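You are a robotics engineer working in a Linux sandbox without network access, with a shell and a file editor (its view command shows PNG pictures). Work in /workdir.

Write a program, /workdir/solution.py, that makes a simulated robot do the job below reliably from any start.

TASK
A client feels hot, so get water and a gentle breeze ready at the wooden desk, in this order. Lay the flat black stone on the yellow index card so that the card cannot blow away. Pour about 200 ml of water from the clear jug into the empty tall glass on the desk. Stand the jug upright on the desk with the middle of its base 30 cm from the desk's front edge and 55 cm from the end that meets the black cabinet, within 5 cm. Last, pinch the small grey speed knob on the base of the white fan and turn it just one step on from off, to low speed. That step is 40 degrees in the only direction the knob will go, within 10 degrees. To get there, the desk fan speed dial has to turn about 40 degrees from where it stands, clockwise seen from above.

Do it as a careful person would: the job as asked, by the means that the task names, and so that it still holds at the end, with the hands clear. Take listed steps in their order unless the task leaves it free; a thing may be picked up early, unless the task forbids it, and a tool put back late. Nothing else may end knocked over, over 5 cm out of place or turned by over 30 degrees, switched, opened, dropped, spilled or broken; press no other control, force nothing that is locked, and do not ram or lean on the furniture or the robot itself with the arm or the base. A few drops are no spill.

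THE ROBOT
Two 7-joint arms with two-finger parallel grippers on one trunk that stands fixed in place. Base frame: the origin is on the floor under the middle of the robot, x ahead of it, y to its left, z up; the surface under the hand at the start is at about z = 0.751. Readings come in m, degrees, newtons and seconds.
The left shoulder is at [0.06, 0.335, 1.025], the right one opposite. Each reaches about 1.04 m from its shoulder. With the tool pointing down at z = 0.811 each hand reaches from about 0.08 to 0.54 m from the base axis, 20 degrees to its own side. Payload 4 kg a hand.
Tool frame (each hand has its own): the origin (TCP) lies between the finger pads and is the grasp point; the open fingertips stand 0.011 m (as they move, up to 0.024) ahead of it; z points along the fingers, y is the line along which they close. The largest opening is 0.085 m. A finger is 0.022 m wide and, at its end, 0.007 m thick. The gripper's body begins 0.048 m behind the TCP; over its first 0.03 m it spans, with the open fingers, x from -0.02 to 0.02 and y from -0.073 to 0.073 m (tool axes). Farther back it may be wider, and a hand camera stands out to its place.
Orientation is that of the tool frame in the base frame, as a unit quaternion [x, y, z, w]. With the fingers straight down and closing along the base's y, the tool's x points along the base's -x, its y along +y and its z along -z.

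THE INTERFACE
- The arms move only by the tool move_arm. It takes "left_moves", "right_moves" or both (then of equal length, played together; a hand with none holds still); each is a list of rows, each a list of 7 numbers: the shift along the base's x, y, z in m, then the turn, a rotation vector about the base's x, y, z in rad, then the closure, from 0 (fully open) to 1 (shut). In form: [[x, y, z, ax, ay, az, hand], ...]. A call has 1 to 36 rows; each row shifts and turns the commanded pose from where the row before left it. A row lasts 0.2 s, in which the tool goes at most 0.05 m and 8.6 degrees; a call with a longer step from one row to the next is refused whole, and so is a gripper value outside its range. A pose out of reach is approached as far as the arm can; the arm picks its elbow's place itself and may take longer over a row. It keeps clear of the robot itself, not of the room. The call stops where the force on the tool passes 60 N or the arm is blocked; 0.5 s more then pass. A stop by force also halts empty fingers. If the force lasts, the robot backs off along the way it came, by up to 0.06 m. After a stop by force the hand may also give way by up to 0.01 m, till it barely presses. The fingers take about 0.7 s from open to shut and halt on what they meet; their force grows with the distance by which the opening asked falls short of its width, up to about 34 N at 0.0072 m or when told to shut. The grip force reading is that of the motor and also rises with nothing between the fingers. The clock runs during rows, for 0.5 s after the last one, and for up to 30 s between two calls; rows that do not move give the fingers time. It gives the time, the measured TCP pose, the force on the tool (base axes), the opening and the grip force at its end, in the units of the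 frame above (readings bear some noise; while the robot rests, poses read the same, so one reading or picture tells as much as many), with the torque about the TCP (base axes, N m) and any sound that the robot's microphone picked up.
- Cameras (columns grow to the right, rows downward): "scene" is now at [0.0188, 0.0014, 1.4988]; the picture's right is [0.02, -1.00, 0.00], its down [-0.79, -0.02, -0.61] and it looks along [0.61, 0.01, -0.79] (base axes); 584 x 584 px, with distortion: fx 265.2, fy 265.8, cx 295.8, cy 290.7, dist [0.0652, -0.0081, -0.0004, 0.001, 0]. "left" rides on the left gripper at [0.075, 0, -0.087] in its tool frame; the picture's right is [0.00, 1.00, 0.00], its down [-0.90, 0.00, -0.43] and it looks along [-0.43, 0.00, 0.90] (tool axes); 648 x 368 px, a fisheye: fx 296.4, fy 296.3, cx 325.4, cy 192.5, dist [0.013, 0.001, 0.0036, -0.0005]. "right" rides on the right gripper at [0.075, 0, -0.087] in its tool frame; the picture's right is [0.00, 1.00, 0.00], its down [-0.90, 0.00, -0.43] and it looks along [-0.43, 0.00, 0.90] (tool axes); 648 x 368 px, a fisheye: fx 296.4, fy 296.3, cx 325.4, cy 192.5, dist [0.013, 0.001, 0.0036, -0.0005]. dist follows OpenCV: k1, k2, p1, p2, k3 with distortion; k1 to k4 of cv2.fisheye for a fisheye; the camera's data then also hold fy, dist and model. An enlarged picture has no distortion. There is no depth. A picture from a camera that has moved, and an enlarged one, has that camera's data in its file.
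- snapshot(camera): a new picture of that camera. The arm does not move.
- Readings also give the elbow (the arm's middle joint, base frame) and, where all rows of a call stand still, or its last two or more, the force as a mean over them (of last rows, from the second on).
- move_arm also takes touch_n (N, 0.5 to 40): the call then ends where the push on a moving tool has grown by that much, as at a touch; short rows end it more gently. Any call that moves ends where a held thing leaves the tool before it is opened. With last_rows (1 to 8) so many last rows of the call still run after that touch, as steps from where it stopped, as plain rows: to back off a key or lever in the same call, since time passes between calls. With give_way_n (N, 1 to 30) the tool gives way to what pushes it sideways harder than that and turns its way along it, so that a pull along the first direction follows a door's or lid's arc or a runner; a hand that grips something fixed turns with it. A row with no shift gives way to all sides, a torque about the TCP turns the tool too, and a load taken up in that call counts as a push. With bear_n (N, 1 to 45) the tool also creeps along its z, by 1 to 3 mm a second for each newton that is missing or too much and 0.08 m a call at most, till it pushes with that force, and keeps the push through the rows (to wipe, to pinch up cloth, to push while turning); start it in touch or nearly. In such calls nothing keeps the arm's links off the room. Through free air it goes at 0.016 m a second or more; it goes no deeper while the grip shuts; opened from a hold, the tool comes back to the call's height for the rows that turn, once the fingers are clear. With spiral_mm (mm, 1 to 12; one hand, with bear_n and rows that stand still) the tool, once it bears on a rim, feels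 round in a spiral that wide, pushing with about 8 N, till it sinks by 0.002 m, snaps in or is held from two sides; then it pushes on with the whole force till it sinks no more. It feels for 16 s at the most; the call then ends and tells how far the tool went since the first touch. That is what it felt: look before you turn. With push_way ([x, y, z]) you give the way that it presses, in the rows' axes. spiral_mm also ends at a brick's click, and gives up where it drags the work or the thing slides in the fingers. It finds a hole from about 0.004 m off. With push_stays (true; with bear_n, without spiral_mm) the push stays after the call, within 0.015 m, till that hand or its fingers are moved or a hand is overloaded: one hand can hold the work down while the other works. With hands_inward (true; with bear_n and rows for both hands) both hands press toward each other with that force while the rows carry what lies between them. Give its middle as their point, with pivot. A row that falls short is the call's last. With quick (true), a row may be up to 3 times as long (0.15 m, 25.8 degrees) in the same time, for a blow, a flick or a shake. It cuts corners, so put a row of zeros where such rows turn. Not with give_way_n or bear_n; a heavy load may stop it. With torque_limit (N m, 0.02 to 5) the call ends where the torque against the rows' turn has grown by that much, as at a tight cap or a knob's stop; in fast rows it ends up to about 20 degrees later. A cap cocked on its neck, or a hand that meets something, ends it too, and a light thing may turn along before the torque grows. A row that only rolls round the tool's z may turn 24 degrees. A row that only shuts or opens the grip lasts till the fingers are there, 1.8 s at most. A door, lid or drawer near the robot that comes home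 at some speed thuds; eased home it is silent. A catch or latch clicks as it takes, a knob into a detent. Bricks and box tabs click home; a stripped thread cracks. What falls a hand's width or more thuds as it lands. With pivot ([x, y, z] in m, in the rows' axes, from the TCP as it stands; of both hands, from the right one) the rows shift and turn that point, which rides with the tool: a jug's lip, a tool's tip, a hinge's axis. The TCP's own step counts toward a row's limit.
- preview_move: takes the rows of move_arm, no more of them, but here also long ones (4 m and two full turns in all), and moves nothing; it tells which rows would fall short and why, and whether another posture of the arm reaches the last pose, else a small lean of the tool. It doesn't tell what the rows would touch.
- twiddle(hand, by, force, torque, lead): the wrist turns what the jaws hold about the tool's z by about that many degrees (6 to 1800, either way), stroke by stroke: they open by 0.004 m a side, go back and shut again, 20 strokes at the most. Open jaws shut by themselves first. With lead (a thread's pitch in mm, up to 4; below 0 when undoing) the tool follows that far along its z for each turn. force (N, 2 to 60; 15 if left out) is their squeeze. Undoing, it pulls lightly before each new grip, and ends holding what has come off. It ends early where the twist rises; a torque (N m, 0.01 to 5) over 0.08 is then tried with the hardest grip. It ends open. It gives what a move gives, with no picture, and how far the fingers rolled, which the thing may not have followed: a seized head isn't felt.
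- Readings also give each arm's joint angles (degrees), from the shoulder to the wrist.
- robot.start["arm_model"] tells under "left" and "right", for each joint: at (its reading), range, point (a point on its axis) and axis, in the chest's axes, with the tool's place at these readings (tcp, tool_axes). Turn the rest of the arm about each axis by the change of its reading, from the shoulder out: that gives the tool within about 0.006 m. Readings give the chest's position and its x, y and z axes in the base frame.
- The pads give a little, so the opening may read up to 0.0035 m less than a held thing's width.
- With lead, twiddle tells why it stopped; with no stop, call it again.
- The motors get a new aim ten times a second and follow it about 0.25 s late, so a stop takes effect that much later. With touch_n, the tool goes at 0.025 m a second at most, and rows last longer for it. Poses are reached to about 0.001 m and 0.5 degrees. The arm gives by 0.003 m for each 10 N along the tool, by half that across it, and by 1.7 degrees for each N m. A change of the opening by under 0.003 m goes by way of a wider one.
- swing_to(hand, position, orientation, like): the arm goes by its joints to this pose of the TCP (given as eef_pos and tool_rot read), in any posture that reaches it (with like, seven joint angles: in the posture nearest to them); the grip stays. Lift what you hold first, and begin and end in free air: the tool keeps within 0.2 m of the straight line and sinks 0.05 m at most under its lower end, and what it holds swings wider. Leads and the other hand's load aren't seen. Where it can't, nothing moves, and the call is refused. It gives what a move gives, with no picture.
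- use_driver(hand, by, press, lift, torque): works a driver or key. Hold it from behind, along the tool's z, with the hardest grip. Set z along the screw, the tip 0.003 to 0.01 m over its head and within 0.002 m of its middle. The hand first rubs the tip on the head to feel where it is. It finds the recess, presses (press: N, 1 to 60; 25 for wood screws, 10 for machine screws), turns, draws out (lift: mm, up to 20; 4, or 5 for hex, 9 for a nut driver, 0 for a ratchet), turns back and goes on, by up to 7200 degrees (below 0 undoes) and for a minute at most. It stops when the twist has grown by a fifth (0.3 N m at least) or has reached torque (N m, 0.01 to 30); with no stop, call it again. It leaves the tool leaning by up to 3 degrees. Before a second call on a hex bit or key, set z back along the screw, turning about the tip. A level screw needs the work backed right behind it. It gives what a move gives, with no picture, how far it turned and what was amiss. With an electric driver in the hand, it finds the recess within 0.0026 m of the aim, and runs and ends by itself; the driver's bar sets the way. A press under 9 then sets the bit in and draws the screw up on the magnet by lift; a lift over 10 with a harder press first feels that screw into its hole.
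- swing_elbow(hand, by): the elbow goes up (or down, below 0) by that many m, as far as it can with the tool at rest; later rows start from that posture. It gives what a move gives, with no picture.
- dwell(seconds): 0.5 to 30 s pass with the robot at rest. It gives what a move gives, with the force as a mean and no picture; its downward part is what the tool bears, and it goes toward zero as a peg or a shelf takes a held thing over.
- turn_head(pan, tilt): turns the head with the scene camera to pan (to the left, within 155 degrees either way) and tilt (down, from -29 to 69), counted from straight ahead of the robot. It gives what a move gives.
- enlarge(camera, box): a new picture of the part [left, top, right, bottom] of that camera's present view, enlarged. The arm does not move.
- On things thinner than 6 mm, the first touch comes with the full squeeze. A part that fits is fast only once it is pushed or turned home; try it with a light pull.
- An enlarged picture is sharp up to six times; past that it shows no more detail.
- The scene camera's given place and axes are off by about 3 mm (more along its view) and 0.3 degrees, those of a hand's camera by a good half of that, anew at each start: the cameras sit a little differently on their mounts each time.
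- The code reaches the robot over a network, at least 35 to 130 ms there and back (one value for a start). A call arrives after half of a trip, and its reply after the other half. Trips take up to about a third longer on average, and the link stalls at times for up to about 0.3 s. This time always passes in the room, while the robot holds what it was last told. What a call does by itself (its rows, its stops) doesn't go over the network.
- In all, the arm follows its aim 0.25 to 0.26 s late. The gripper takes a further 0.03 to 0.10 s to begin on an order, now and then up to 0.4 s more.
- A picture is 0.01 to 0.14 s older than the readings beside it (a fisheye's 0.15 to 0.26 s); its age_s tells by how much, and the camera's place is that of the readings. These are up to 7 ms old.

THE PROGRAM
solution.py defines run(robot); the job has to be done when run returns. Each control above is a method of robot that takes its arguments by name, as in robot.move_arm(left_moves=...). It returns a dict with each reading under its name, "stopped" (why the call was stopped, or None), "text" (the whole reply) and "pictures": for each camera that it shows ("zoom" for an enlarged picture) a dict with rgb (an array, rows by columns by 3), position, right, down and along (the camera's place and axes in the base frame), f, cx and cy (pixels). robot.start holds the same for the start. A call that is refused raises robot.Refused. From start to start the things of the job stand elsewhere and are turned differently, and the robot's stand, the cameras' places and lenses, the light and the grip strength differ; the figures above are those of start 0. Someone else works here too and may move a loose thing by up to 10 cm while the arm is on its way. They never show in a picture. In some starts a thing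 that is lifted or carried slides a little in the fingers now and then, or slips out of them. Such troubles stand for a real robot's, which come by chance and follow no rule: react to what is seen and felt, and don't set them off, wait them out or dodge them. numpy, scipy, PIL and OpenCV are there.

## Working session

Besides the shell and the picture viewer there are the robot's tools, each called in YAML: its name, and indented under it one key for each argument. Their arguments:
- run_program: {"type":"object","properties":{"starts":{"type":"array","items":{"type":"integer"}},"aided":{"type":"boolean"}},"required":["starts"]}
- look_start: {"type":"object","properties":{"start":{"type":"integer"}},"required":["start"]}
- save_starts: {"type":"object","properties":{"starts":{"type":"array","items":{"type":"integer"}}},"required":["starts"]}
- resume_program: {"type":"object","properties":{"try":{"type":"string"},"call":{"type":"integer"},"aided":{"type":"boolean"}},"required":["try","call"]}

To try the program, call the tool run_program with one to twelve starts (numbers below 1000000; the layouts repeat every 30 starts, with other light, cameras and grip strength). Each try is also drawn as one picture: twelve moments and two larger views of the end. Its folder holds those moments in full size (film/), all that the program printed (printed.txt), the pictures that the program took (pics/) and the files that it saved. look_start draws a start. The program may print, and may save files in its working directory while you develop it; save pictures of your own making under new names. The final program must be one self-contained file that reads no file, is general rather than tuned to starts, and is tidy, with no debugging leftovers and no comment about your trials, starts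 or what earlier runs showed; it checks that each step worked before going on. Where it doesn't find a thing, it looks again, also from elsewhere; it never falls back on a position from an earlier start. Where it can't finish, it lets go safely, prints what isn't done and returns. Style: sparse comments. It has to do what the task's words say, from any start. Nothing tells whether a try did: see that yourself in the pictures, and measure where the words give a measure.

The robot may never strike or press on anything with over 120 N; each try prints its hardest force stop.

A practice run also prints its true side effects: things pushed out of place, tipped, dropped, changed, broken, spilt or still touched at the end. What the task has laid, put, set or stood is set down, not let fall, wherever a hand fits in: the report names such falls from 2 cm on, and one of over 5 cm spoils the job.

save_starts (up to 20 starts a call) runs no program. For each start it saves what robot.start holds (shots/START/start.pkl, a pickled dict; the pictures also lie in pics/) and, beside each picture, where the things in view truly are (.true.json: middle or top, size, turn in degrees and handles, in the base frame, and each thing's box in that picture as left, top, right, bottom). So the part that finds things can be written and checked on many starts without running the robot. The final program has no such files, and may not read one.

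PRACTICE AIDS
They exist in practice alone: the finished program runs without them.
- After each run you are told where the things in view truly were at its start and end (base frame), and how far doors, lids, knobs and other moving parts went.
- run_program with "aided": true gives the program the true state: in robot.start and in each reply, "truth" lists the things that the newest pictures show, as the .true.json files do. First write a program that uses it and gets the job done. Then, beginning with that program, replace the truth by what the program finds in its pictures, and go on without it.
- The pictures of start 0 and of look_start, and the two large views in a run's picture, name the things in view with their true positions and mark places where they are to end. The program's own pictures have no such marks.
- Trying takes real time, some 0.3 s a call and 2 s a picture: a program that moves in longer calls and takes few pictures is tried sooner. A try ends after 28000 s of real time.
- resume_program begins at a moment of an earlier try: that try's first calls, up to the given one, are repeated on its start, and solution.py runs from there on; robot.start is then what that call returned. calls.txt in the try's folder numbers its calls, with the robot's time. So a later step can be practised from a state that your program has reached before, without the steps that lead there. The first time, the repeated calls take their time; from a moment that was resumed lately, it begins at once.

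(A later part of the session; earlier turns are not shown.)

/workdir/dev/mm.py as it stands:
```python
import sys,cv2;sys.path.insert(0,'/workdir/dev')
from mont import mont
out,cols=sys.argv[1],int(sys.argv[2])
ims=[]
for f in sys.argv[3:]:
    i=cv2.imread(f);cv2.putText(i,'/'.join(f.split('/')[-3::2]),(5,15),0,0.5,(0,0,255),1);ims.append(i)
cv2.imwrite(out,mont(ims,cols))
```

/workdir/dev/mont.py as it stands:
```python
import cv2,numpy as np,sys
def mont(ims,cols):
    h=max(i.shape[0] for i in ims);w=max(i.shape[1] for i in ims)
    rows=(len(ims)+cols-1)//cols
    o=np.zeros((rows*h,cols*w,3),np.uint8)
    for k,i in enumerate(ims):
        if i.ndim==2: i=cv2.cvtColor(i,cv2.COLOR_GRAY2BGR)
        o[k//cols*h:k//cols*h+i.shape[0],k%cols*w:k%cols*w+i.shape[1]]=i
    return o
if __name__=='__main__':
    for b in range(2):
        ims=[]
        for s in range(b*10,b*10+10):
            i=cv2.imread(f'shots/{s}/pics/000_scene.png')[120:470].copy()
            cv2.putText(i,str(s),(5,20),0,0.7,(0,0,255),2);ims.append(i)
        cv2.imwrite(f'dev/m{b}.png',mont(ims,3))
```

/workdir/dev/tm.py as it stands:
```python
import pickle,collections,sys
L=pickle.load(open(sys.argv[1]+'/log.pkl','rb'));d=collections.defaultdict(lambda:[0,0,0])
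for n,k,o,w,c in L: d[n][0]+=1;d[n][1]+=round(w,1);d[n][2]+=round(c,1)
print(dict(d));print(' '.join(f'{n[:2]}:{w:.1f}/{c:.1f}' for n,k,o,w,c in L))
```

run_program:
  starts: [32,33,34,36,42,43,49,46]
  aided: true

```text
start 32: the program crashed; ended at 21 s after 25 calls; force stops 0; side effects: desk fan dial is still touched; picture: runs/009_start32/film.png
truly, at the start (base frame, m): spa stone middle [0.38, 0.057, 0.761], turned 9.0 degrees; index card middle [0.726, 0.174, 0.752], turned -83.0 degrees; water jug middle [0.764, -0.048, 0.856], turned -179.0 degrees; tall glass middle [0.293, -0.137, 0.83], turned -34.0 degrees; desk top [0.77, 0.247, 0.751], turned -90.0 degrees; desk fan speed dial middle [0.815, -0.31, 0.798], turned to 0.0 degrees (shut 0.0, open 120.0)
truly, at the end (base frame, m): spa stone middle [0.38, 0.057, 0.761], turned 9.0 degrees; index card middle [0.726, 0.174, 0.752], turned -83.0 degrees; water jug middle [0.764, -0.048, 0.856], turned -179.0 degrees; tall glass middle [0.293, -0.137, 0.83], turned -34.0 degrees; desk top [0.77, 0.247, 0.751], turned -90.0 degrees; desk fan speed dial middle [0.815, -0.31, 0.798], turned to 40.7 degrees (shut 0.0, open 120.0); desk fan middle [0.885, -0.31, 0.95], turned -90.0 degrees; desk fan vanes middle [0.843, -0.31, 1.016], turned to 328.1 degrees (shut 0.0, open 180.0); tissue middle [0.609, -0.385, 0.805]; open tissue box middle [0.605, -0.385, 0.786], turned -87.0 degrees; glass coaster middle [0.59, -0.2, 0.755], turned -90.0 degrees; desk fan cord middle [1.008, -0.14, 0.773]; desk fan plug middle [1.058, -0.1, 0.881], turned -90.0 degrees
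truly, parts that move: desk fan speed dial turns from 0 (shut) to 120 (open) degrees: 0 at the start, 0 to 40.7 on the way, 40.7 at the end; desk fan vanes turns from 0 (shut) to 180 (open) degrees: 0 at the start, 0 to 328.1 on the way, 328.1 at the end
 [0.815, -0.31, 0.798]) []
shut None p [0.8089, -0.3123, 0.8113] F [0.19, 0.96, -0.07] T [0.04, 0.04, 0.04] o 0.0313 30.6 q [-29.1, 63.5, -38.7, 89.0, -8.3, -9.7, 52.3] el [0.3842, -0.5179, 1.2146] | [0.764, -0.048, 0.856] -179.0 0 [[0.684, -0.049, 0.885]] []
    (1.0, [0.815, -0.31, 0.798]) []
turn 10 None p [0.8086, -0.3113, 0.8111] F [0.5, 2.8, -0.7] T [0.04, -0.02, 0.01] o 0.0313 30.8 q [-22.4, 60.5, -32.9, 92.6, -19.3, -19.4, 49.4] el [0.3961, -0.4745, 1.2331] | [0.764, -0.048, 0.856] -179.0 0 [[0.684, -0.049, 0.885]] []
    (10.7, [0.815, -0.31, 0.798]) []
turn 20 None p [0.8085, -0.3102, 0.8114] F [-0.1, 2.3, 0.1] T [0.23, 0.05, 0.03] o 0.0313 31.1 q [-13.8, 58.1, -26.1, 93.6, -31.8, -26.3, 46.4] el [0.4059, -0.4216, 1.2503] | [0.764, -0.048, 0.856] -179.0 0 [[0.684, -0.049, 0.885]] []
    (20.7, [0.815, -0.31, 0.798]) []
turn 30 None p [0.8086, -0.309, 0.8114] F [2.3, 0.9, -0.2] T [0.25, 0.0, 0.0] o 0.0313 31.0 q [-5.2, 57.1, -19.9, 92.2, -47.0, -31.3, 46.5] el [0.4121, -0.3659, 1.2571] | [0.764, -0.048, 0.856] -179.0 0 [[0.684, -0.049, 0.885]] []
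    (30.8, [0.815, -0.31, 0.798]) []
turn 40 None p [0.8088, -0.3081, 0.8114] F [0.4, 0.7, -1.1] T [0.06, -0.02, -0.01] o 0.0313 30.9 q [1.1, 57.8, -17.1, 88.3, -63.6, -36.6, 51.2] el [0.4149, -0.3278, 1.2489] | [0.764, -0.048, 0.856] -179.0 0 [[0.684, -0.049, 0.885]] []
    (40.7, [0.815, -0.31, 0.798]) []
Traceback (most recent call last):
  File "solution.py", line 47, in run
    b.last=robot.snapshot(camera=h);k('turned')
                                    ~^^^^^^^^^^
  File "solution.py", line 29, in k
    show(b,h,tag,q=True);t=tr(b.last).get('desk fan speed dial');print('   ',t and (t['now'],t['centre']),[l for l in b.last['text'].split('\n') if not l.startswith(('left','right','clock','chest','head'))])
    ~~~~^^^^^^^^^^^^^^^^
  File "/workdir/dev/lib0.py", line 54, in show
    print(tag,r['stopped'],'p',r[h+'_eef_pos'],'F',r.get(h+'_mean force',r[h+'_ft_force']),'T',r[h+'_ft_torque'],'o',r[h+'_opening'],r[h+'_gripper_force'],*(['q',r[h+'_joint angles'],'el',r[h+'_elbow']] if q else []),'|',j.get('centre'),j.get('yaw'),j.get('tilt'),j.get('handles'),[ (k,v) for k,v in r.items() if 'sound' in k or 'hear' in k])
                               ~^^^^^^^^^^^^^^
KeyError: 'right_eef_pos'

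start 33: the program crashed; ended at 25 s after 25 calls; force stops 0; side effects: desk fan is still touched; desk fan dial is still touched; picture: runs/009_start33/film.png
truly, at the start (base frame, m): spa stone middle [0.399, 0.259, 0.761], turned 55.0 degrees; index card middle [0.463, 0.053, 0.752], turned -179.0 degrees; water jug middle [0.617, 0.12, 0.856], turned -87.0 degrees; tall glass middle [0.301, -0.241, 0.83], turned -180.0 degrees; desk top [0.72, 0.297, 0.751], turned -90.0 degrees; desk fan speed dial middle [0.765, -0.26, 0.798], turned to 0.0 degrees (shut 0.0, open 120.0); tissue middle [0.56, -0.335, 0.805]; open tissue box middle [0.555, -0.335, 0.786], turned -87.0 degrees; glass coaster middle [0.54, -0.15, 0.755], turned -90.0 degrees; desk fan vanes middle [0.793, -0.26, 1.016], turned to 0.0 degrees (shut 0.0, open 180.0)
truly, at the end (base frame, m): spa stone middle [0.399, 0.259, 0.761], turned 55.0 degrees; index card middle [0.463, 0.053, 0.752], turned -179.0 degrees; water jug middle [0.617, 0.12, 0.856], turned -87.0 degrees; tall glass middle [0.301, -0.241, 0.83], turned -180.0 degrees; desk top [0.72, 0.297, 0.751], turned -90.0 degrees; desk fan speed dial middle [0.766, -0.26, 0.801], turned to 39.6 degrees (shut 0.0, open 120.0); desk fan middle [0.839, -0.26, 0.952], turned -90.0 degrees; desk fan vanes middle [0.799, -0.26, 1.018], turned to -0.0 degrees (shut 0.0, open 180.0); tissue middle [0.56, -0.335, 0.805]; open tissue box middle [0.555, -0.335, 0.786], turned -87.0 degrees; glass coaster middle [0.54, -0.15, 0.755], turned -90.0 degrees; desk fan cord middle [0.958, -0.089, 0.773]; desk fan plug middle [1.008, -0.05, 0.881], turned -90.0 degrees
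truly, parts that move: desk fan speed dial turns from 0 (shut) to 120 (open) degrees: 0 at the start, 0 to 39.6 on the way, 39.6 at the end; desk fan vanes turns from 0 (shut) to 180 (open) degrees: 0 at the start, 0 to 0 on the way, -0 at the end
0.0, [0.765, -0.26, 0.798]) []
shut None p [0.7592, -0.2598, 0.8213] F [0.11, 0.91, 0.17] T [0.03, -0.04, -0.01] o 0.0296 39.4 q [-140.9, -63.9, -125.0, 102.5, -139.4, 36.8, 102.6] el [0.3431, -0.0785, 1.2076] | [0.617, 0.12, 0.856] -87.0 0 [[0.622, 0.04, 0.885]] []
    (0.5, [0.765, -0.26, 0.798]) []
turn 10 None p [0.7594, -0.2591, 0.8211] F [2.2, 2.0, -0.2] T [0.0, 0.0, -0.02] o 0.0293 38.7 q [-136.7, -64.2, -125.7, 100.1, -142.1, 23.8, 95.3] el [0.3284, -0.058, 1.2016] | [0.617, 0.12, 0.856] -87.0 0 [[0.622, 0.04, 0.885]] []
    (10.4, [0.765, -0.26, 0.798]) []
turn 20 None p [0.7596, -0.2579, 0.8218] F [-3.6, 1.3, 0.9] T [0.55, -0.82, 0.14] o 0.0293 39.0 q [-134.5, -64.2, -128.4, 95.7, -143.4, 9.2, 88.6] el [0.3157, -0.0475, 1.2025] | [0.617, 0.12, 0.856] -87.0 0 [[0.622, 0.04, 0.885]] []
    (20.2, [0.765, -0.26, 0.798]) []
turn 30 None p [0.76, -0.2575, 0.823] F [-1.3, -2.4, 1.7] T [0.2, -1.18, 0.21] o 0.0288 38.5 q [-134.0, -64.5, -132.1, 89.8, -144.9, -5.4, 82.9] el [0.3157, -0.0466, 1.2015] | [0.617, 0.12, 0.856] -87.0 0 [[0.622, 0.04, 0.885]] []
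    (29.6, [0.765, -0.26, 0.799]) []
turn 40 None p [0.7603, -0.2569, 0.8239] F [-3.1, -2.9, 4.4] T [0.56, -1.36, 0.21] o 0.0286 38.7 q [-134.8, -65.6, -135.3, 82.0, -151.2, -20.0, 82.4] el [0.3191, -0.0433, 1.1944] | [0.617, 0.12, 0.856] -87.0 0 [[0.622, 0.04, 0.885]] []
    (39.5, [0.765, -0.26, 0.8]) []
Traceback (most recent call last):
  File "solution.py", line 47, in run
    b.last=robot.snapshot(camera=h);k('turned')
                                    ~^^^^^^^^^^
  File "solution.py", line 29, in k
    show(b,h,tag,q=True);t=tr(b.last).get('desk fan speed dial');print('   ',t and (t['now'],t['centre']),[l for l in b.last['text'].split('\n') if not l.startswith(('left','right','clock','chest','head'))])
    ~~~~^^^^^^^^^^^^^^^^
  File "/workdir/dev/lib0.py", line 54, in show
    print(tag,r['stopped'],'p',r[h+'_eef_pos'],'F',r.get(h+'_mean force',r[h+'_ft_force']),'T',r[h+'_ft_torque'],'o',r[h+'_opening'],r[h+'_gripper_force'],*(['q',r[h+'_joint angles'],'el',r[h+'_elbow']] if q else []),'|',j.get('centre'),j.get('yaw'),j.get('tilt'),j.get('handles'),[ (k,v) for k,v in r.items() if 'sound' in k or 'hear' in k])
                               ~^^^^^^^^^^^^^^
KeyError: 'right_eef_pos'

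start 34: the program crashed; ended at 25 s after 25 calls; force stops 0; side effects: desk fan dial is still touched; picture: runs/009_start34/film.png
truly, at the start (base frame, m): spa stone middle [0.337, 0.251, 0.761], turned -172.0 degrees; index card middle [0.57, -0.018, 0.752], turned -82.0 degrees; water jug middle [0.928, 0.061, 0.856], turned -19.0 degrees; tall glass middle [0.401, -0.326, 0.83], turned -117.0 degrees; desk top [0.72, 0.247, 0.751], turned -90.0 degrees; desk fan speed dial middle [0.765, -0.31, 0.798], turned to 0.0 degrees (shut 0.0, open 120.0)
truly, at the end (base frame, m): spa stone middle [0.337, 0.251, 0.761], turned -172.0 degrees; index card middle [0.57, -0.018, 0.752], turned -82.0 degrees; water jug middle [0.928, 0.061, 0.856], turned -19.0 degrees; tall glass middle [0.401, -0.326, 0.83], turned -117.0 degrees; desk top [0.72, 0.247, 0.751], turned -90.0 degrees; desk fan speed dial middle [0.765, -0.31, 0.798], turned to 39.8 degrees (shut 0.0, open 120.0); desk fan middle [0.835, -0.31, 0.95], turned -90.0 degrees; desk fan vanes middle [0.793, -0.31, 1.016], turned to 0.0 degrees (shut 0.0, open 180.0); tissue middle [0.559, -0.385, 0.805]; open tissue box middle [0.555, -0.385, 0.786], turned -87.0 degrees; glass coaster middle [0.54, -0.2, 0.755], turned -90.0 degrees; desk fan cord middle [0.958, -0.14, 0.773]; desk fan plug middle [1.008, -0.1, 0.881], turned -90.0 degrees
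truly, parts that move: desk fan speed dial turns from 0 (shut) to 120 (open) degrees: 0 at the start, 0 to 39.8 on the way, 39.8 at the end; desk fan vanes turns from 0 (shut) to 180 (open) degrees: 0 at the start, 0 to 0 on the way, 0 at the end
0.765, -0.31, 0.798]) []
shut None p [0.7567, -0.3132, 0.8107] F [0.12, -1.28, 0.56] T [0.02, 0.02, -0.04] o 0.0314 29.5 q [-40.6, 69.8, -56.4, 100.3, -33.1, -22.8, 88.7] el [0.3502, -0.5935, 1.1774] | [0.928, 0.061, 0.856] -19.0 0 [[1.004, 0.035, 0.885]] []
    (-0.0, [0.765, -0.31, 0.798]) []
turn 10 None p [0.756, -0.3117, 0.8108] F [-2.5, -2.3, 0.6] T [-0.02, -0.01, -0.02] o 0.0314 29.7 q [-37.7, 71.5, -59.9, 103.4, -35.3, -38.0, 84.0] el [0.3706, -0.5799, 1.1647] | [0.928, 0.061, 0.856] -19.0 0 [[1.004, 0.035, 0.885]] []
    (9.7, [0.765, -0.31, 0.798]) []
turn 20 None p [0.7559, -0.3102, 0.8108] F [0.1, -2.5, 1.0] T [-0.03, -0.08, -0.04] o 0.0314 29.9 q [-32.4, 71.6, -60.3, 104.3, -38.0, -51.1, 76.1] el [0.3893, -0.5482, 1.1626] | [0.928, 0.061, 0.856] -19.0 0 [[1.004, 0.035, 0.885]] []
    (20.0, [0.765, -0.31, 0.798]) []
turn 30 None p [0.7559, -0.3087, 0.8109] F [0.6, -0.6, 0.1] T [-0.01, 0.05, 0.02] o 0.0314 29.8 q [-27.1, 72.2, -60.7, 102.8, -42.4, -61.8, 70.6] el [0.4137, -0.5173, 1.1611] | [0.928, 0.061, 0.856] -19.0 0 [[1.004, 0.035, 0.885]] []
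    (29.5, [0.765, -0.31, 0.798]) []
turn 40 None p [0.7564, -0.3071, 0.811] F [-0.5, -1.2, 1.4] T [-0.02, 0.0, -0.02] o 0.0314 29.8 q [-21.2, 73.0, -61.1, 98.8, -48.1, -71.4, 65.9] el [0.4295, -0.4829, 1.153] | [0.928, 0.061, 0.856] -19.0 0 [[1.004, 0.035, 0.885]] []
    (39.6, [0.765, -0.31, 0.798]) []
Traceback (most recent call last):
  File "solution.py", line 47, in run
    b.last=robot.snapshot(camera=h);k('turned')
                                    ~^^^^^^^^^^
  File "solution.py", line 29, in k
    show(b,h,tag,q=True);t=tr(b.last).get('desk fan speed dial');print('   ',t and (t['now'],t['centre']),[l for l in b.last['text'].split('\n') if not l.startswith(('left','right','clock','chest','head'))])
    ~~~~^^^^^^^^^^^^^^^^
  File "/workdir/dev/lib0.py", line 54, in show
    print(tag,r['stopped'],'p',r[h+'_eef_pos'],'F',r.get(h+'_mean force',r[h+'_ft_force']),'T',r[h+'_ft_torque'],'o',r[h+'_opening'],r[h+'_gripper_force'],*(['q',r[h+'_joint angles'],'el',r[h+'_elbow']] if q else []),'|',j.get('centre'),j.get('yaw'),j.get('tilt'),j.get('handles'),[ (k,v) for k,v in r.items() if 'sound' in k or 'hear' in k])
                               ~^^^^^^^^^^^^^^
KeyError: 'right_eef_pos'

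start 36: the program crashed; ended at 21 s after 25 calls; force stops 0; side effects: desk fan is still touched; desk fan dial is still touched; picture: runs/009_start36/film.png
truly, at the start (base frame, m): spa stone middle [0.366, -0.026, 0.761], turned 146.0 degrees; index card middle [0.598, 0.009, 0.752], turned -95.0 degrees; water jug middle [0.944, 0.061, 0.856], turned 8.0 degrees; tall glass middle [0.298, -0.194, 0.83], turned -74.0 degrees; desk top [0.77, 0.297, 0.751], turned -90.0 degrees; desk fan speed dial middle [0.815, -0.26, 0.798], turned to 0.0 degrees (shut 0.0, open 120.0)
truly, at the end (base frame, m): spa stone middle [0.366, -0.026, 0.761], turned 146.0 degrees; index card middle [0.598, 0.009, 0.752], turned -95.0 degrees; water jug middle [0.944, 0.061, 0.856], turned 8.0 degrees; tall glass middle [0.298, -0.194, 0.83], turned -74.0 degrees; desk top [0.77, 0.297, 0.751], turned -90.0 degrees; desk fan speed dial middle [0.815, -0.26, 0.799], turned to 39.5 degrees (shut 0.0, open 120.0); desk fan middle [0.887, -0.26, 0.951], turned -90.0 degrees; desk fan vanes middle [0.846, -0.26, 1.017], turned to -0.0 degrees (shut 0.0, open 180.0); tissue middle [0.61, -0.335, 0.805]; open tissue box middle [0.605, -0.335, 0.786], turned -87.0 degrees; glass coaster middle [0.59, -0.15, 0.755], turned -90.0 degrees; desk fan cord middle [1.008, -0.09, 0.773]; desk fan plug middle [1.058, -0.05, 0.881], turned -90.0 degrees
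truly, parts that move: desk fan speed dial turns from 0 (shut) to 120 (open) degrees: 0 at the start, 0 to 39.5 on the way, 39.5 at the end; desk fan vanes turns from 0 (shut) to 180 (open) degrees: 0 at the start, 0 to 0 on the way, -0 at the end
 0 [[1.023, 0.073, 0.885]] []
    (0.0, [0.815, -0.26, 0.798]) []
shut None p [0.8069, -0.2598, 0.8203] F [-0.06, -0.37, -0.15] T [-0.04, 0.01, -0.17] o 0.03 29.9 q [9.9, 53.5, 2.7, 94.1, -17.3, -20.1, 9.5] el [0.3952, -0.2781, 1.2735] | [0.944, 0.061, 0.856] 8.0 0 [[1.023, 0.073, 0.885]] []
    (-0.0, [0.815, -0.26, 0.798]) []
turn 10 None p [0.8071, -0.2588, 0.8205] F [-0.1, 0.3, 0.7] T [0.03, 0.03, -0.02] o 0.03 29.2 q [23.0, 55.1, 17.1, 91.7, -35.3, -15.4, 9.2] el [0.3825, -0.1989, 1.2654] | [0.944, 0.061, 0.856] 8.0 0 [[1.023, 0.073, 0.885]] []
    (9.6, [0.815, -0.26, 0.798]) []
turn 20 None p [0.8072, -0.2574, 0.8209] F [0.5, -0.9, 0.9] T [0.13, -0.02, 0.02] o 0.03 29.4 q [39.8, 62.4, 41.6, 87.4, -56.6, -2.0, 6.6] el [0.3536, -0.097, 1.2191] | [0.944, 0.061, 0.856] 8.0 0 [[1.023, 0.073, 0.885]] []
    (19.6, [0.815, -0.26, 0.798]) []
turn 30 None p [0.8076, -0.2566, 0.8214] F [-2.3, -1.0, -0.3] T [0.48, -0.4, 0.01] o 0.03 29.2 q [52.1, 78.2, 70.8, 81.1, -63.4, 21.3, -14.3] el [0.3232, -0.0083, 1.1026] | [0.944, 0.061, 0.856] 8.0 0 [[1.023, 0.073, 0.885]] []
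    (29.8, [0.815, -0.26, 0.798]) []
turn 40 None p [0.8082, -0.2554, 0.8223] F [-2.9, -1.2, 1.1] T [0.27, -0.8, 0.16] o 0.03 29.8 q [53.3, 86.6, 83.3, 72.3, -56.3, 36.6, -37.4] el [0.319, -0.0008, 1.0412] | [0.944, 0.061, 0.856] 8.0 0 [[1.023, 0.073, 0.885]] []
    (39.5, [0.815, -0.26, 0.799]) []
Traceback (most recent call last):
  File "solution.py", line 47, in run
    b.last=robot.snapshot(camera=h);k('turned')
                                    ~^^^^^^^^^^
  File "solution.py", line 29, in k
    show(b,h,tag,q=True);t=tr(b.last).get('desk fan speed dial');print('   ',t and (t['now'],t['centre']),[l for l in b.last['text'].split('\n') if not l.startswith(('left','right','clock','chest','head'))])
    ~~~~^^^^^^^^^^^^^^^^
  File "/workdir/dev/lib0.py", line 54, in show
    print(tag,r['stopped'],'p',r[h+'_eef_pos'],'F',r.get(h+'_mean force',r[h+'_ft_force']),'T',r[h+'_ft_torque'],'o',r[h+'_opening'],r[h+'_gripper_force'],*(['q',r[h+'_joint angles'],'el',r[h+'_elbow']] if q else []),'|',j.get('centre'),j.get('yaw'),j.get('tilt'),j.get('handles'),[ (k,v) for k,v in r.items() if 'sound' in k or 'hear' in k])
                               ~^^^^^^^^^^^^^^
KeyError: 'right_eef_pos'

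start 42: the program ran to its end; ended at 7 s after 10 calls; force stops 0; side effects: none; picture: runs/009_start42/film.png
truly, at the start (base frame, m): spa stone middle [0.355, 0.35, 0.761], turned -94.0 degrees; index card middle [0.633, 0.212, 0.752], turned -48.0 degrees; water jug middle [0.587, 0.017, 0.856], turned 138.0 degrees; tall glass middle [0.384, -0.369, 0.83], turned 74.0 degrees; desk top [0.72, 0.297, 0.751], turned -90.0 degrees; desk fan speed dial middle [0.765, -0.26, 0.798], turned to 0.0 degrees (shut 0.0, open 120.0); tissue middle [0.56, -0.335, 0.805]; desk fan vanes middle [0.793, -0.26, 1.016], turned to 0.0 degrees (shut 0.0, open 180.0); open tissue box middle [0.555, -0.335, 0.786], turned -87.0 degrees; glass coaster middle [0.54, -0.15, 0.755], turned -90.0 degrees
truly, at the end (base frame, m): spa stone middle [0.355, 0.35, 0.761], turned -94.0 degrees; index card middle [0.633, 0.212, 0.752], turned -48.0 degrees; water jug middle [0.587, 0.017, 0.856], turned 138.0 degrees; tall glass middle [0.384, -0.369, 0.83], turned 74.0 degrees; desk top [0.72, 0.297, 0.751], turned -90.0 degrees; desk fan speed dial middle [0.765, -0.26, 0.798], turned to 0.0 degrees (shut 0.0, open 120.0)
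truly, parts that move: desk fan speed dial turns from 0 (shut) to 120 (open) degrees: 0 at the start, 0 to 0 on the way, 0 at the end; desk fan vanes turns from 0 (shut) to 180 (open) degrees: 0 at the start, 0 to 0 on the way, 0 at the end
park None p [0.3009, 0.4993, 1.2087] F [0.1, -0.7, -0.4] T [0.02, 0.01, 0.01] o 0.0851 0.0 q [-5.0, -2.6, 29.0, 78.9, 0.9, 103.4, 33.9] el [0.0411, 0.3333, 1.4444] | [0.587, 0.017, 0.856] 138.0 0 [[0.527, 0.07, 0.885]] []
park None p [0.3, -0.4805, 1.2091] F [0.2, 0.2, 0.2] T [0.03, -0.03, -0.01] o 0.0853 0.0 q [-132.8, 5.8, -106.8, 78.0, 5.5, 103.7, 27.4] el [0.0255, -0.3466, 1.4433] | [0.587, 0.017, 0.856] 138.0 0 [[0.527, 0.07, 0.885]] []
dict_keys(['stopped', 'text', 'taken', 'truth', 'pictures'])

start 43: the program ran to its end; ended at 7 s after 10 calls; force stops 0; side effects: none; picture: runs/009_start43/film.png
truly, at the start (base frame, m): spa stone middle [0.452, 0.289, 0.761], turned -117.0 degrees; index card middle [0.524, 0.091, 0.752], turned 7.0 degrees; water jug middle [0.708, 0.089, 0.856], turned -132.0 degrees; tall glass middle [0.271, 0.044, 0.83], turned -132.0 degrees; desk top [0.72, 0.297, 0.751], turned -90.0 degrees; desk fan speed dial middle [0.765, -0.26, 0.798], turned to 0.0 degrees (shut 0.0, open 120.0); desk fan vanes middle [0.793, -0.26, 1.016], turned to 0.0 degrees (shut 0.0, open 180.0); tissue middle [0.56, -0.335, 0.805]; glass coaster middle [0.54, -0.15, 0.755], turned -90.0 degrees; open tissue box middle [0.555, -0.335, 0.786], turned -87.0 degrees
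truly, at the end (base frame, m): spa stone middle [0.452, 0.289, 0.761], turned -117.0 degrees; index card middle [0.524, 0.091, 0.752], turned 7.0 degrees; water jug middle [0.708, 0.089, 0.856], turned -132.0 degrees; tall glass middle [0.271, 0.044, 0.83], turned -132.0 degrees; desk top [0.72, 0.297, 0.751], turned -90.0 degrees; desk fan speed dial middle [0.765, -0.26, 0.798], turned to 0.0 degrees (shut 0.0, open 120.0)
truly, parts that move: desk fan speed dial turns from 0 (shut) to 120 (open) degrees: 0 at the start, 0 to 0 on the way, 0 at the end; desk fan vanes turns from 0 (shut) to 180 (open) degrees: 0 at the start, 0 to 0 on the way, 0 at the end
park None p [0.2996, 0.5007, 1.2108] F [0.4, 0.1, 0.0] T [-0.03, 0.02, 0.02] o 0.0852 0.0 q [-9.6, -2.4, 24.8, 78.4, 1.0, 103.8, 34.6] el [0.0447, 0.3308, 1.4455] | [0.708, 0.089, 0.856] -132.0 0 [[0.654, 0.029, 0.885]] []
park None p [0.301, -0.4797, 1.2118] F [0.2, -0.1, 0.5] T [0.02, 0.03, -0.02] o 0.0851 0.1 q [-36.8, -2.6, -4.2, 78.5, -0.4, 104.3, 32.4] el [0.0442, -0.3223, 1.4467] | [0.708, 0.089, 0.856] -132.0 0 [[0.654, 0.029, 0.885]] []
dict_keys(['stopped', 'text', 'taken', 'truth', 'pictures'])

start 49: the program ran to its end; ended at 7 s after 10 calls; force stops 0; side effects: none; picture: runs/009_start49/film.png
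truly, at the start (base frame, m): spa stone middle [0.519, 0.062, 0.761], turned -24.0 degrees; index card middle [0.586, -0.075, 0.752], turned 28.0 degrees; water jug middle [0.819, -0.004, 0.856], turned -14.0 degrees; tall glass middle [0.319, -0.039, 0.83], turned 93.0 degrees; desk top [0.77, 0.247, 0.751], turned -90.0 degrees; desk fan speed dial middle [0.815, -0.31, 0.798], turned to 0.0 degrees (shut 0.0, open 120.0)
truly, at the end (base frame, m): spa stone middle [0.519, 0.062, 0.761], turned -24.0 degrees; index card middle [0.586, -0.075, 0.752], turned 28.0 degrees; water jug middle [0.819, -0.004, 0.856], turned -14.0 degrees; tall glass middle [0.319, -0.039, 0.83], turned 93.0 degrees; desk top [0.77, 0.247, 0.751], turned -90.0 degrees; desk fan speed dial middle [0.815, -0.31, 0.798], turned to 0.0 degrees (shut 0.0, open 120.0)
truly, parts that move: desk fan speed dial turns from 0 (shut) to 120 (open) degrees: 0 at the start, 0 to 0 on the way, 0 at the end
park None p [0.3001, 0.4999, 1.2105] F [0.9, -0.4, 0.0] T [0.07, 0.04, -0.05] o 0.0854 0.1 q [-27.2, -1.7, 8.0, 78.0, 0.3, 103.8, 35.1] el [0.0495, 0.3295, 1.4439] | [0.819, -0.004, 0.856] -14.0 0 [[0.897, -0.023, 0.885]] []
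park None p [0.2989, -0.4811, 1.2104] F [1.3, -0.1, 0.3] T [0.05, 0.01, -0.02] o 0.0853 0.0 q [-134.2, 5.8, -108.0, 77.9, 5.6, 103.8, 27.2] el [0.0235, -0.3483, 1.4447] | [0.819, -0.004, 0.856] -14.0 0 [[0.897, -0.023, 0.885]] []
dict_keys(['stopped', 'text', 'taken', 'truth', 'pictures'])

start 46: the program ran to its end; ended at 7 s after 10 calls; force stops 0; side effects: none; picture: runs/009_start46/film.png
truly, at the start (base frame, m): spa stone middle [0.238, 0.107, 0.761], turned -5.0 degrees; index card middle [0.664, 0.188, 0.752], turned 105.0 degrees; water jug middle [0.839, 0.033, 0.856], turned -172.0 degrees; tall glass middle [0.283, -0.215, 0.83], turned -94.0 degrees; desk top [0.72, 0.297, 0.751], turned -90.0 degrees; desk fan speed dial middle [0.765, -0.26, 0.798], turned to 0.0 degrees (shut 0.0, open 120.0)
truly, at the end (base frame, m): spa stone middle [0.238, 0.107, 0.761], turned -5.0 degrees; index card middle [0.664, 0.188, 0.752], turned 105.0 degrees; water jug middle [0.839, 0.033, 0.856], turned -172.0 degrees; tall glass middle [0.283, -0.215, 0.83], turned -94.0 degrees; desk top [0.72, 0.297, 0.751], turned -90.0 degrees; desk fan speed dial middle [0.765, -0.26, 0.798], turned to 0.0 degrees (shut 0.0, open 120.0)
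truly, parts that move: desk fan speed dial turns from 0 (shut) to 120 (open) degrees: 0 at the start, 0 to 0 on the way, 0 at the end
park None p [0.2979, 0.5006, 1.2118] F [0.3, -0.6, -0.5] T [0.01, 0.01, 0.01] o 0.0852 0.1 q [-7.9, -2.7, 26.6, 78.4, 0.9, 104.0, 34.6] el [0.0421, 0.3361, 1.4418] | [0.839, 0.033, 0.856] -172.0 0 [[0.76, 0.022, 0.885]] []
park None p [0.2998, -0.479, 1.2107] F [0.4, 0.6, -0.1] T [0.06, 0.01, 0.0] o 0.0853 0.0 q [-3.0, -4.3, 26.2, 80.0, 1.9, 103.9, 29.3] el [0.032, -0.3348, 1.4472] | [0.839, 0.033, 0.856] -172.0 0 [[0.76, 0.022, 0.885]] []
dict_keys(['stopped', 'text', 'taken', 'truth', 'pictures'])
```

```bash
cd /workdir; for d in runs/009_*; do echo $d $(stat -c %y $d/pics/000_scene.png | cut -c12-19) $(stat -c %y $d/log.pkl | cut -c12-19) $(stat -c %y $d/film.png | cut -c12-19); python3 dev/tm.py $d; done; ls runs/009_start32/pics
```

```text
runs/009_start32 00:00:00 00:23:11 00:00:00
{'move_arm': [10, 47.8, 19.500000000000004], 'turn_head': [1, 2.7, 1.2], 'snapshot': [5, 17.5, 0.0], 'enlarge': [9, 25.6, 0.0]}
mo:9.7/4.8 tu:2.7/1.2 sn:5.2/0.0 en:3.7/0.0 en:3.5/0.0 en:2.7/0.0 en:3.1/0.0 en:2.1/0.0 en:2.5/0.0 en:2.9/0.0 mo:6.5/2.6 mo:5.2/2.2 sn:3.5/0.0 en:2.8/0.0 mo:2.3/1.2 sn:3.2/0.0 en:2.3/0.0 mo:3.4/1.9 mo:3.2/1.1 sn:2.9/0.0 mo:4.3/1.4 mo:4.7/1.4 mo:4.3/1.3 mo:4.2/1.6 sn:2.7/0.0
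runs/009_start33 00:00:00 00:23:28 00:00:00
{'move_arm': [10, 56.9, 23.900000000000002], 'turn_head': [1, 2.0, 1.2], 'snapshot': [5, 18.900000000000002, 0.0], 'enlarge': [9, 27.6, 0.0]}
mo:12.1/4.8 tu:2.0/1.2 sn:4.7/0.0 en:3.4/0.0 en:3.4/0.0 en:3.5/0.0 en:3.4/0.0 en:3.2/0.0 en:3.0/0.0 en:2.6/0.0 mo:4.1/3.4 mo:8.2/4.4 sn:4.1/0.0 en:2.4/0.0 mo:2.4/1.5 sn:2.4/0.0 en:2.7/0.0 mo:4.1/2.3 mo:3.8/1.3 sn:2.4/0.0 mo:4.1/1.5 mo:4.6/1.5 mo:6.5/1.6 mo:7.0/1.6 sn:5.3/0.0
runs/009_start34 00:00:00 00:22:19 00:00:00
{'move_arm': [10, 61.50000000000001, 23.599999999999998], 'turn_head': [1, 2.3, 1.3], 'snapshot': [5, 27.0, 0.0], 'enlarge': [9, 34.99999999999999, 0.0]}
mo:11.0/4.8 tu:2.3/1.3 sn:5.5/0.0 en:3.7/0.0 en:3.5/0.0 en:3.7/0.0 en:4.3/0.0 en:4.1/0.0 en:4.5/0.0 en:4.9/0.0 mo:6.8/3.8 mo:8.3/4.0 sn:6.1/0.0 en:3.0/0.0 mo:5.6/1.8 sn:4.2/0.0 en:3.3/0.0 mo:3.1/2.1 mo:3.7/1.0 sn:4.7/0.0 mo:7.8/1.7 mo:4.8/1.4 mo:3.7/1.4 mo:6.7/1.6 sn:6.5/0.0
runs/009_start36 00:00:00 00:23:05 00:00:00
{'move_arm': [10, 45.599999999999994, 19.5], 'turn_head': [1, 1.7, 1.4], 'snapshot': [5, 19.2, 0.0], 'enlarge': [9, 28.499999999999996, 0.0]}
mo:8.8/4.8 tu:1.7/1.4 sn:4.3/0.0 en:4.0/0.0 en:3.8/0.0 en:2.7/0.0 en:3.1/0.0 en:3.1/0.0 en:2.5/0.0 en:2.4/0.0 mo:4.2/2.5 mo:4.2/2.1 sn:4.6/0.0 en:3.9/0.0 mo:2.5/1.3 sn:3.8/0.0 en:3.0/0.0 mo:3.4/2.0 mo:2.5/1.2 sn:2.4/0.0 mo:3.9/1.4 mo:4.7/1.3 mo:5.3/1.4 mo:6.1/1.5 sn:4.1/0.0
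runs/009_start42 00:00:00 00:22:13 00:00:00
{'move_arm': [1, 8.5, 4.8], 'turn_head': [1, 2.7, 1.2], 'snapshot': [1, 4.8, 0.0], 'enlarge': [7, 23.5, 0.0]}
mo:8.5/4.8 tu:2.7/1.2 sn:4.8/0.0 en:4.7/0.0 en:4.1/0.0 en:3.8/0.0 en:3.0/0.0 en:2.9/0.0 en:2.4/0.0 en:2.6/0.0
runs/009_start43 00:00:00 00:20:55 00:00:00
{'move_arm': [1, 9.8, 4.9], 'turn_head': [1, 1.6, 1.1], 'snapshot': [1, 5.5, 0.0], 'enlarge': [7, 26.0, 0.0]}
mo:9.8/4.9 tu:1.6/1.1 sn:5.5/0.0 en:3.3/0.0 en:3.6/0.0 en:3.1/0.0 en:3.7/0.0 en:3.7/0.0 en:4.0/0.0 en:4.6/0.0
runs/009_start46 00:00:00 00:20:56 00:00:00
{'move_arm': [1, 10.5, 4.8], 'turn_head': [1, 1.5, 1.2], 'snapshot': [1, 6.3, 0.0], 'enlarge': [7, 26.9, 0.0]}
mo:10.5/4.8 tu:1.5/1.2 sn:6.3/0.0 en:3.5/0.0 en:3.4/0.0 en:2.9/0.0 en:3.9/0.0 en:3.6/0.0 en:4.6/0.0 en:5.0/0.0
runs/009_start49 00:00:00 00:20:51 00:00:00
{'move_arm': [1, 10.9, 4.8], 'turn_head': [1, 1.8, 1.3], 'snapshot': [1, 5.6, 0.0], 'enlarge': [7, 22.9, 0.0]}
mo:10.9/4.8 tu:1.8/1.3 sn:5.6/0.0 en:3.5/0.0 en:3.4/0.0 en:2.3/0.0 en:2.9/0.0 en:2.5/0.0 en:3.8/0.0 en:4.5/0.0
000_left.json
000_left.png
000_right.json
000_right.png
000_scene.json
000_scene.png
004_scene.json
004_scene.png
005_zoom.json
005_zoom.png
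006_zoom.json
006_zoom.png
007_zoom.json
007_zoom.png
008_zoom.json
008_zoom.png
009_zoom.json
009_zoom.png
010_zoom.json
010_zoom.png
011_zoom.json
011_zoom.png
014_right.json
014_right.png
015_zoom.json
015_zoom.png
018_right.json
018_right.png
019_zoom.json
019_zoom.png
022_right.json
022_right.png
028_right.json
028_right.png
```

```bash
cd /workdir; python3 dev/mm.py dev/a.png 3 runs/009_start{32,33,34,36,42,43}/pics/005_zoom.png; python3 dev/mm.py dev/b.png 3 runs/009_start{32,33,34,36,42,46}/pics/008_zoom.png
```

```text
(no output)
```

View /workdir/dev/a.png

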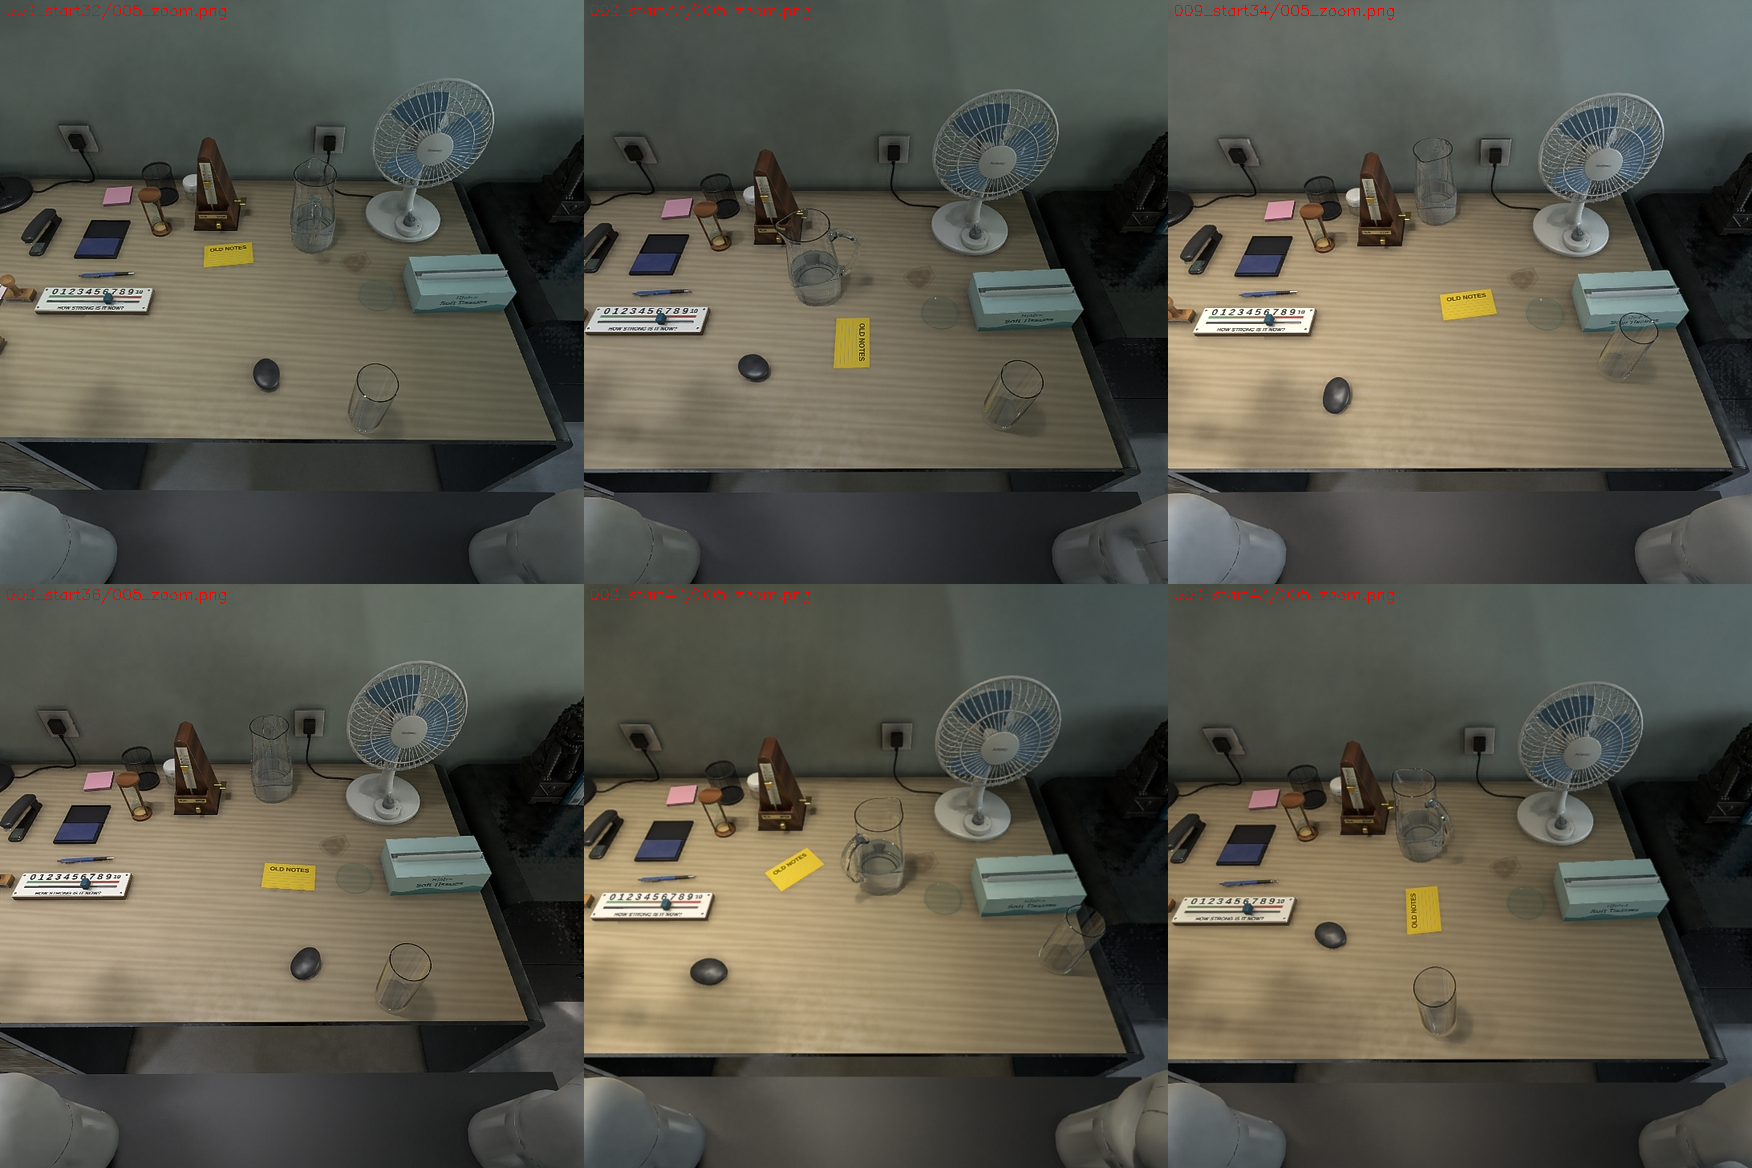

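View /workdir/dev/b.png

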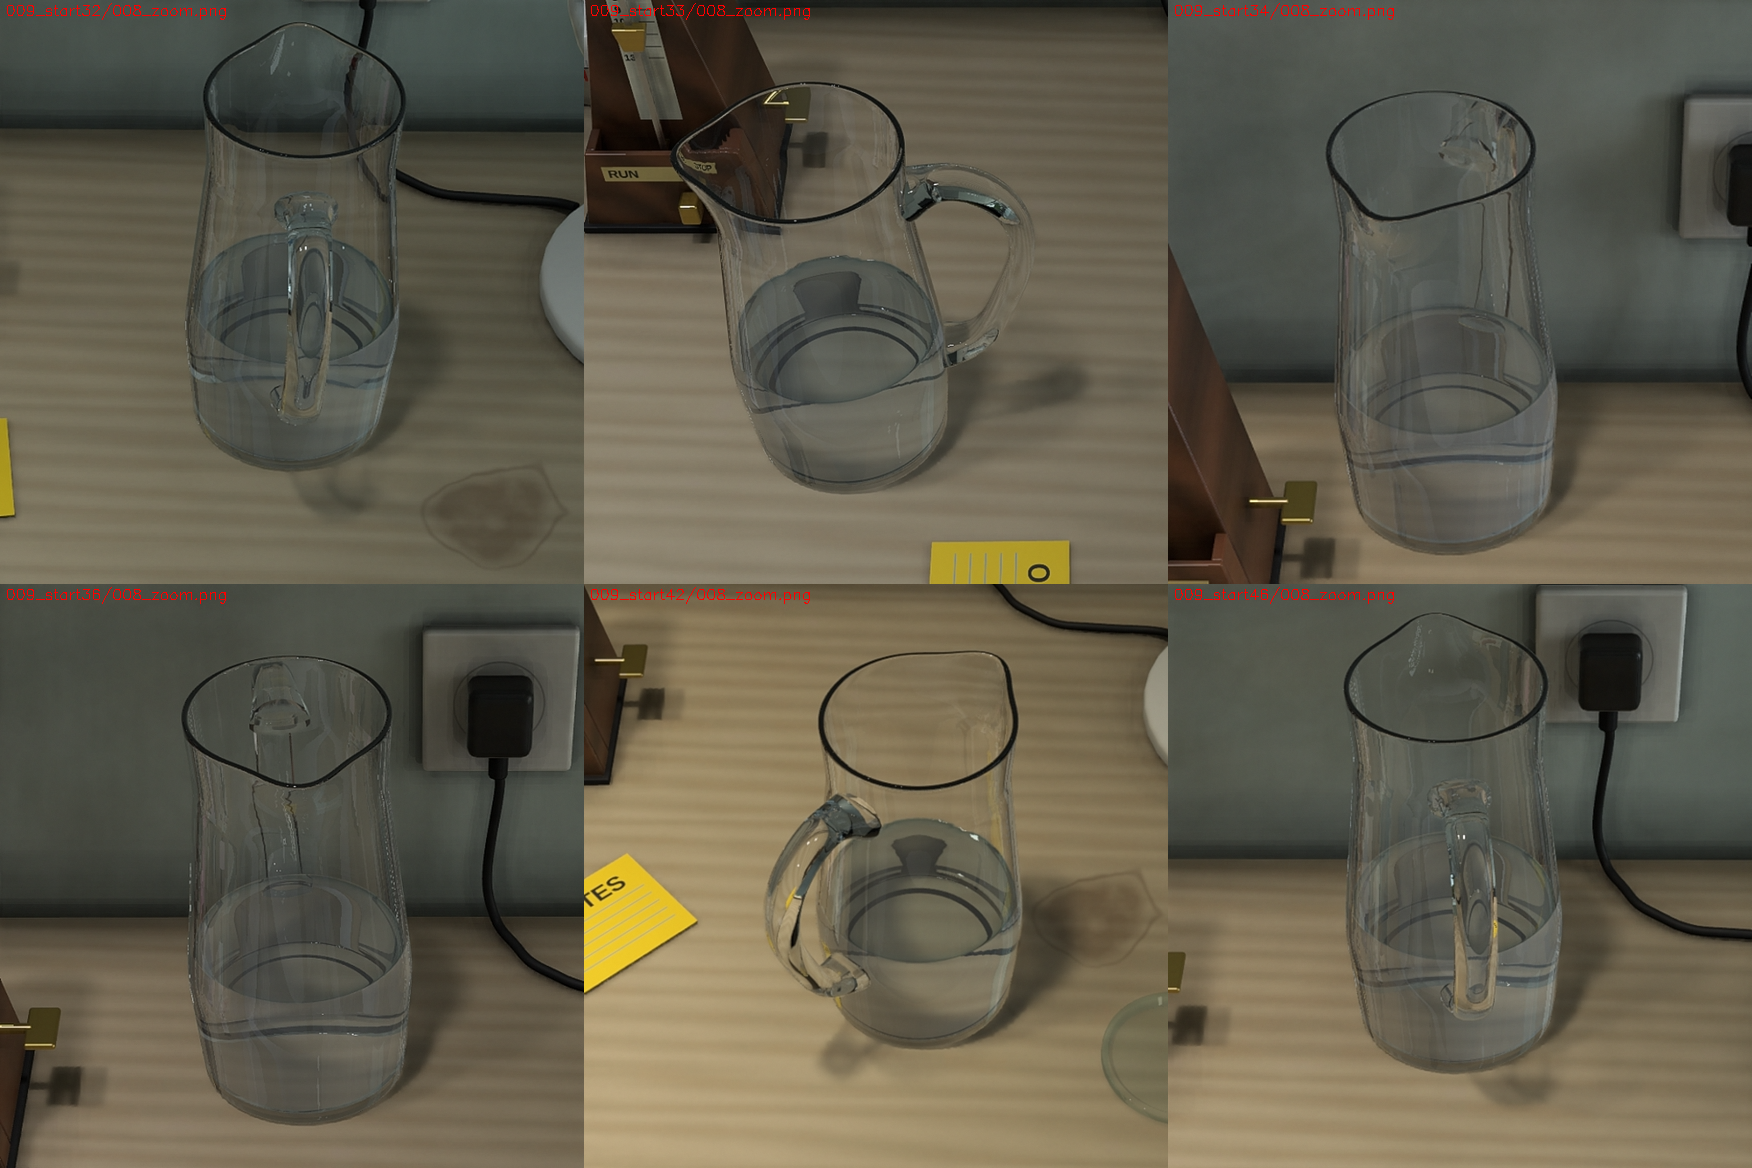

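```bash
cd /workdir; python3 dev/mm.py dev/a.png 3 runs/009_start{32,34,42}/pics/009_zoom.png runs/009_start{33,46,49}/pics/010_zoom.png; python3 dev/mm.py dev/b.png 3 runs/009_start32/pics/{014_right,015_zoom,019_zoom,022_right,028_right}.png runs/009_start34/pics/011_zoom.png
```

```text
(no output)
```

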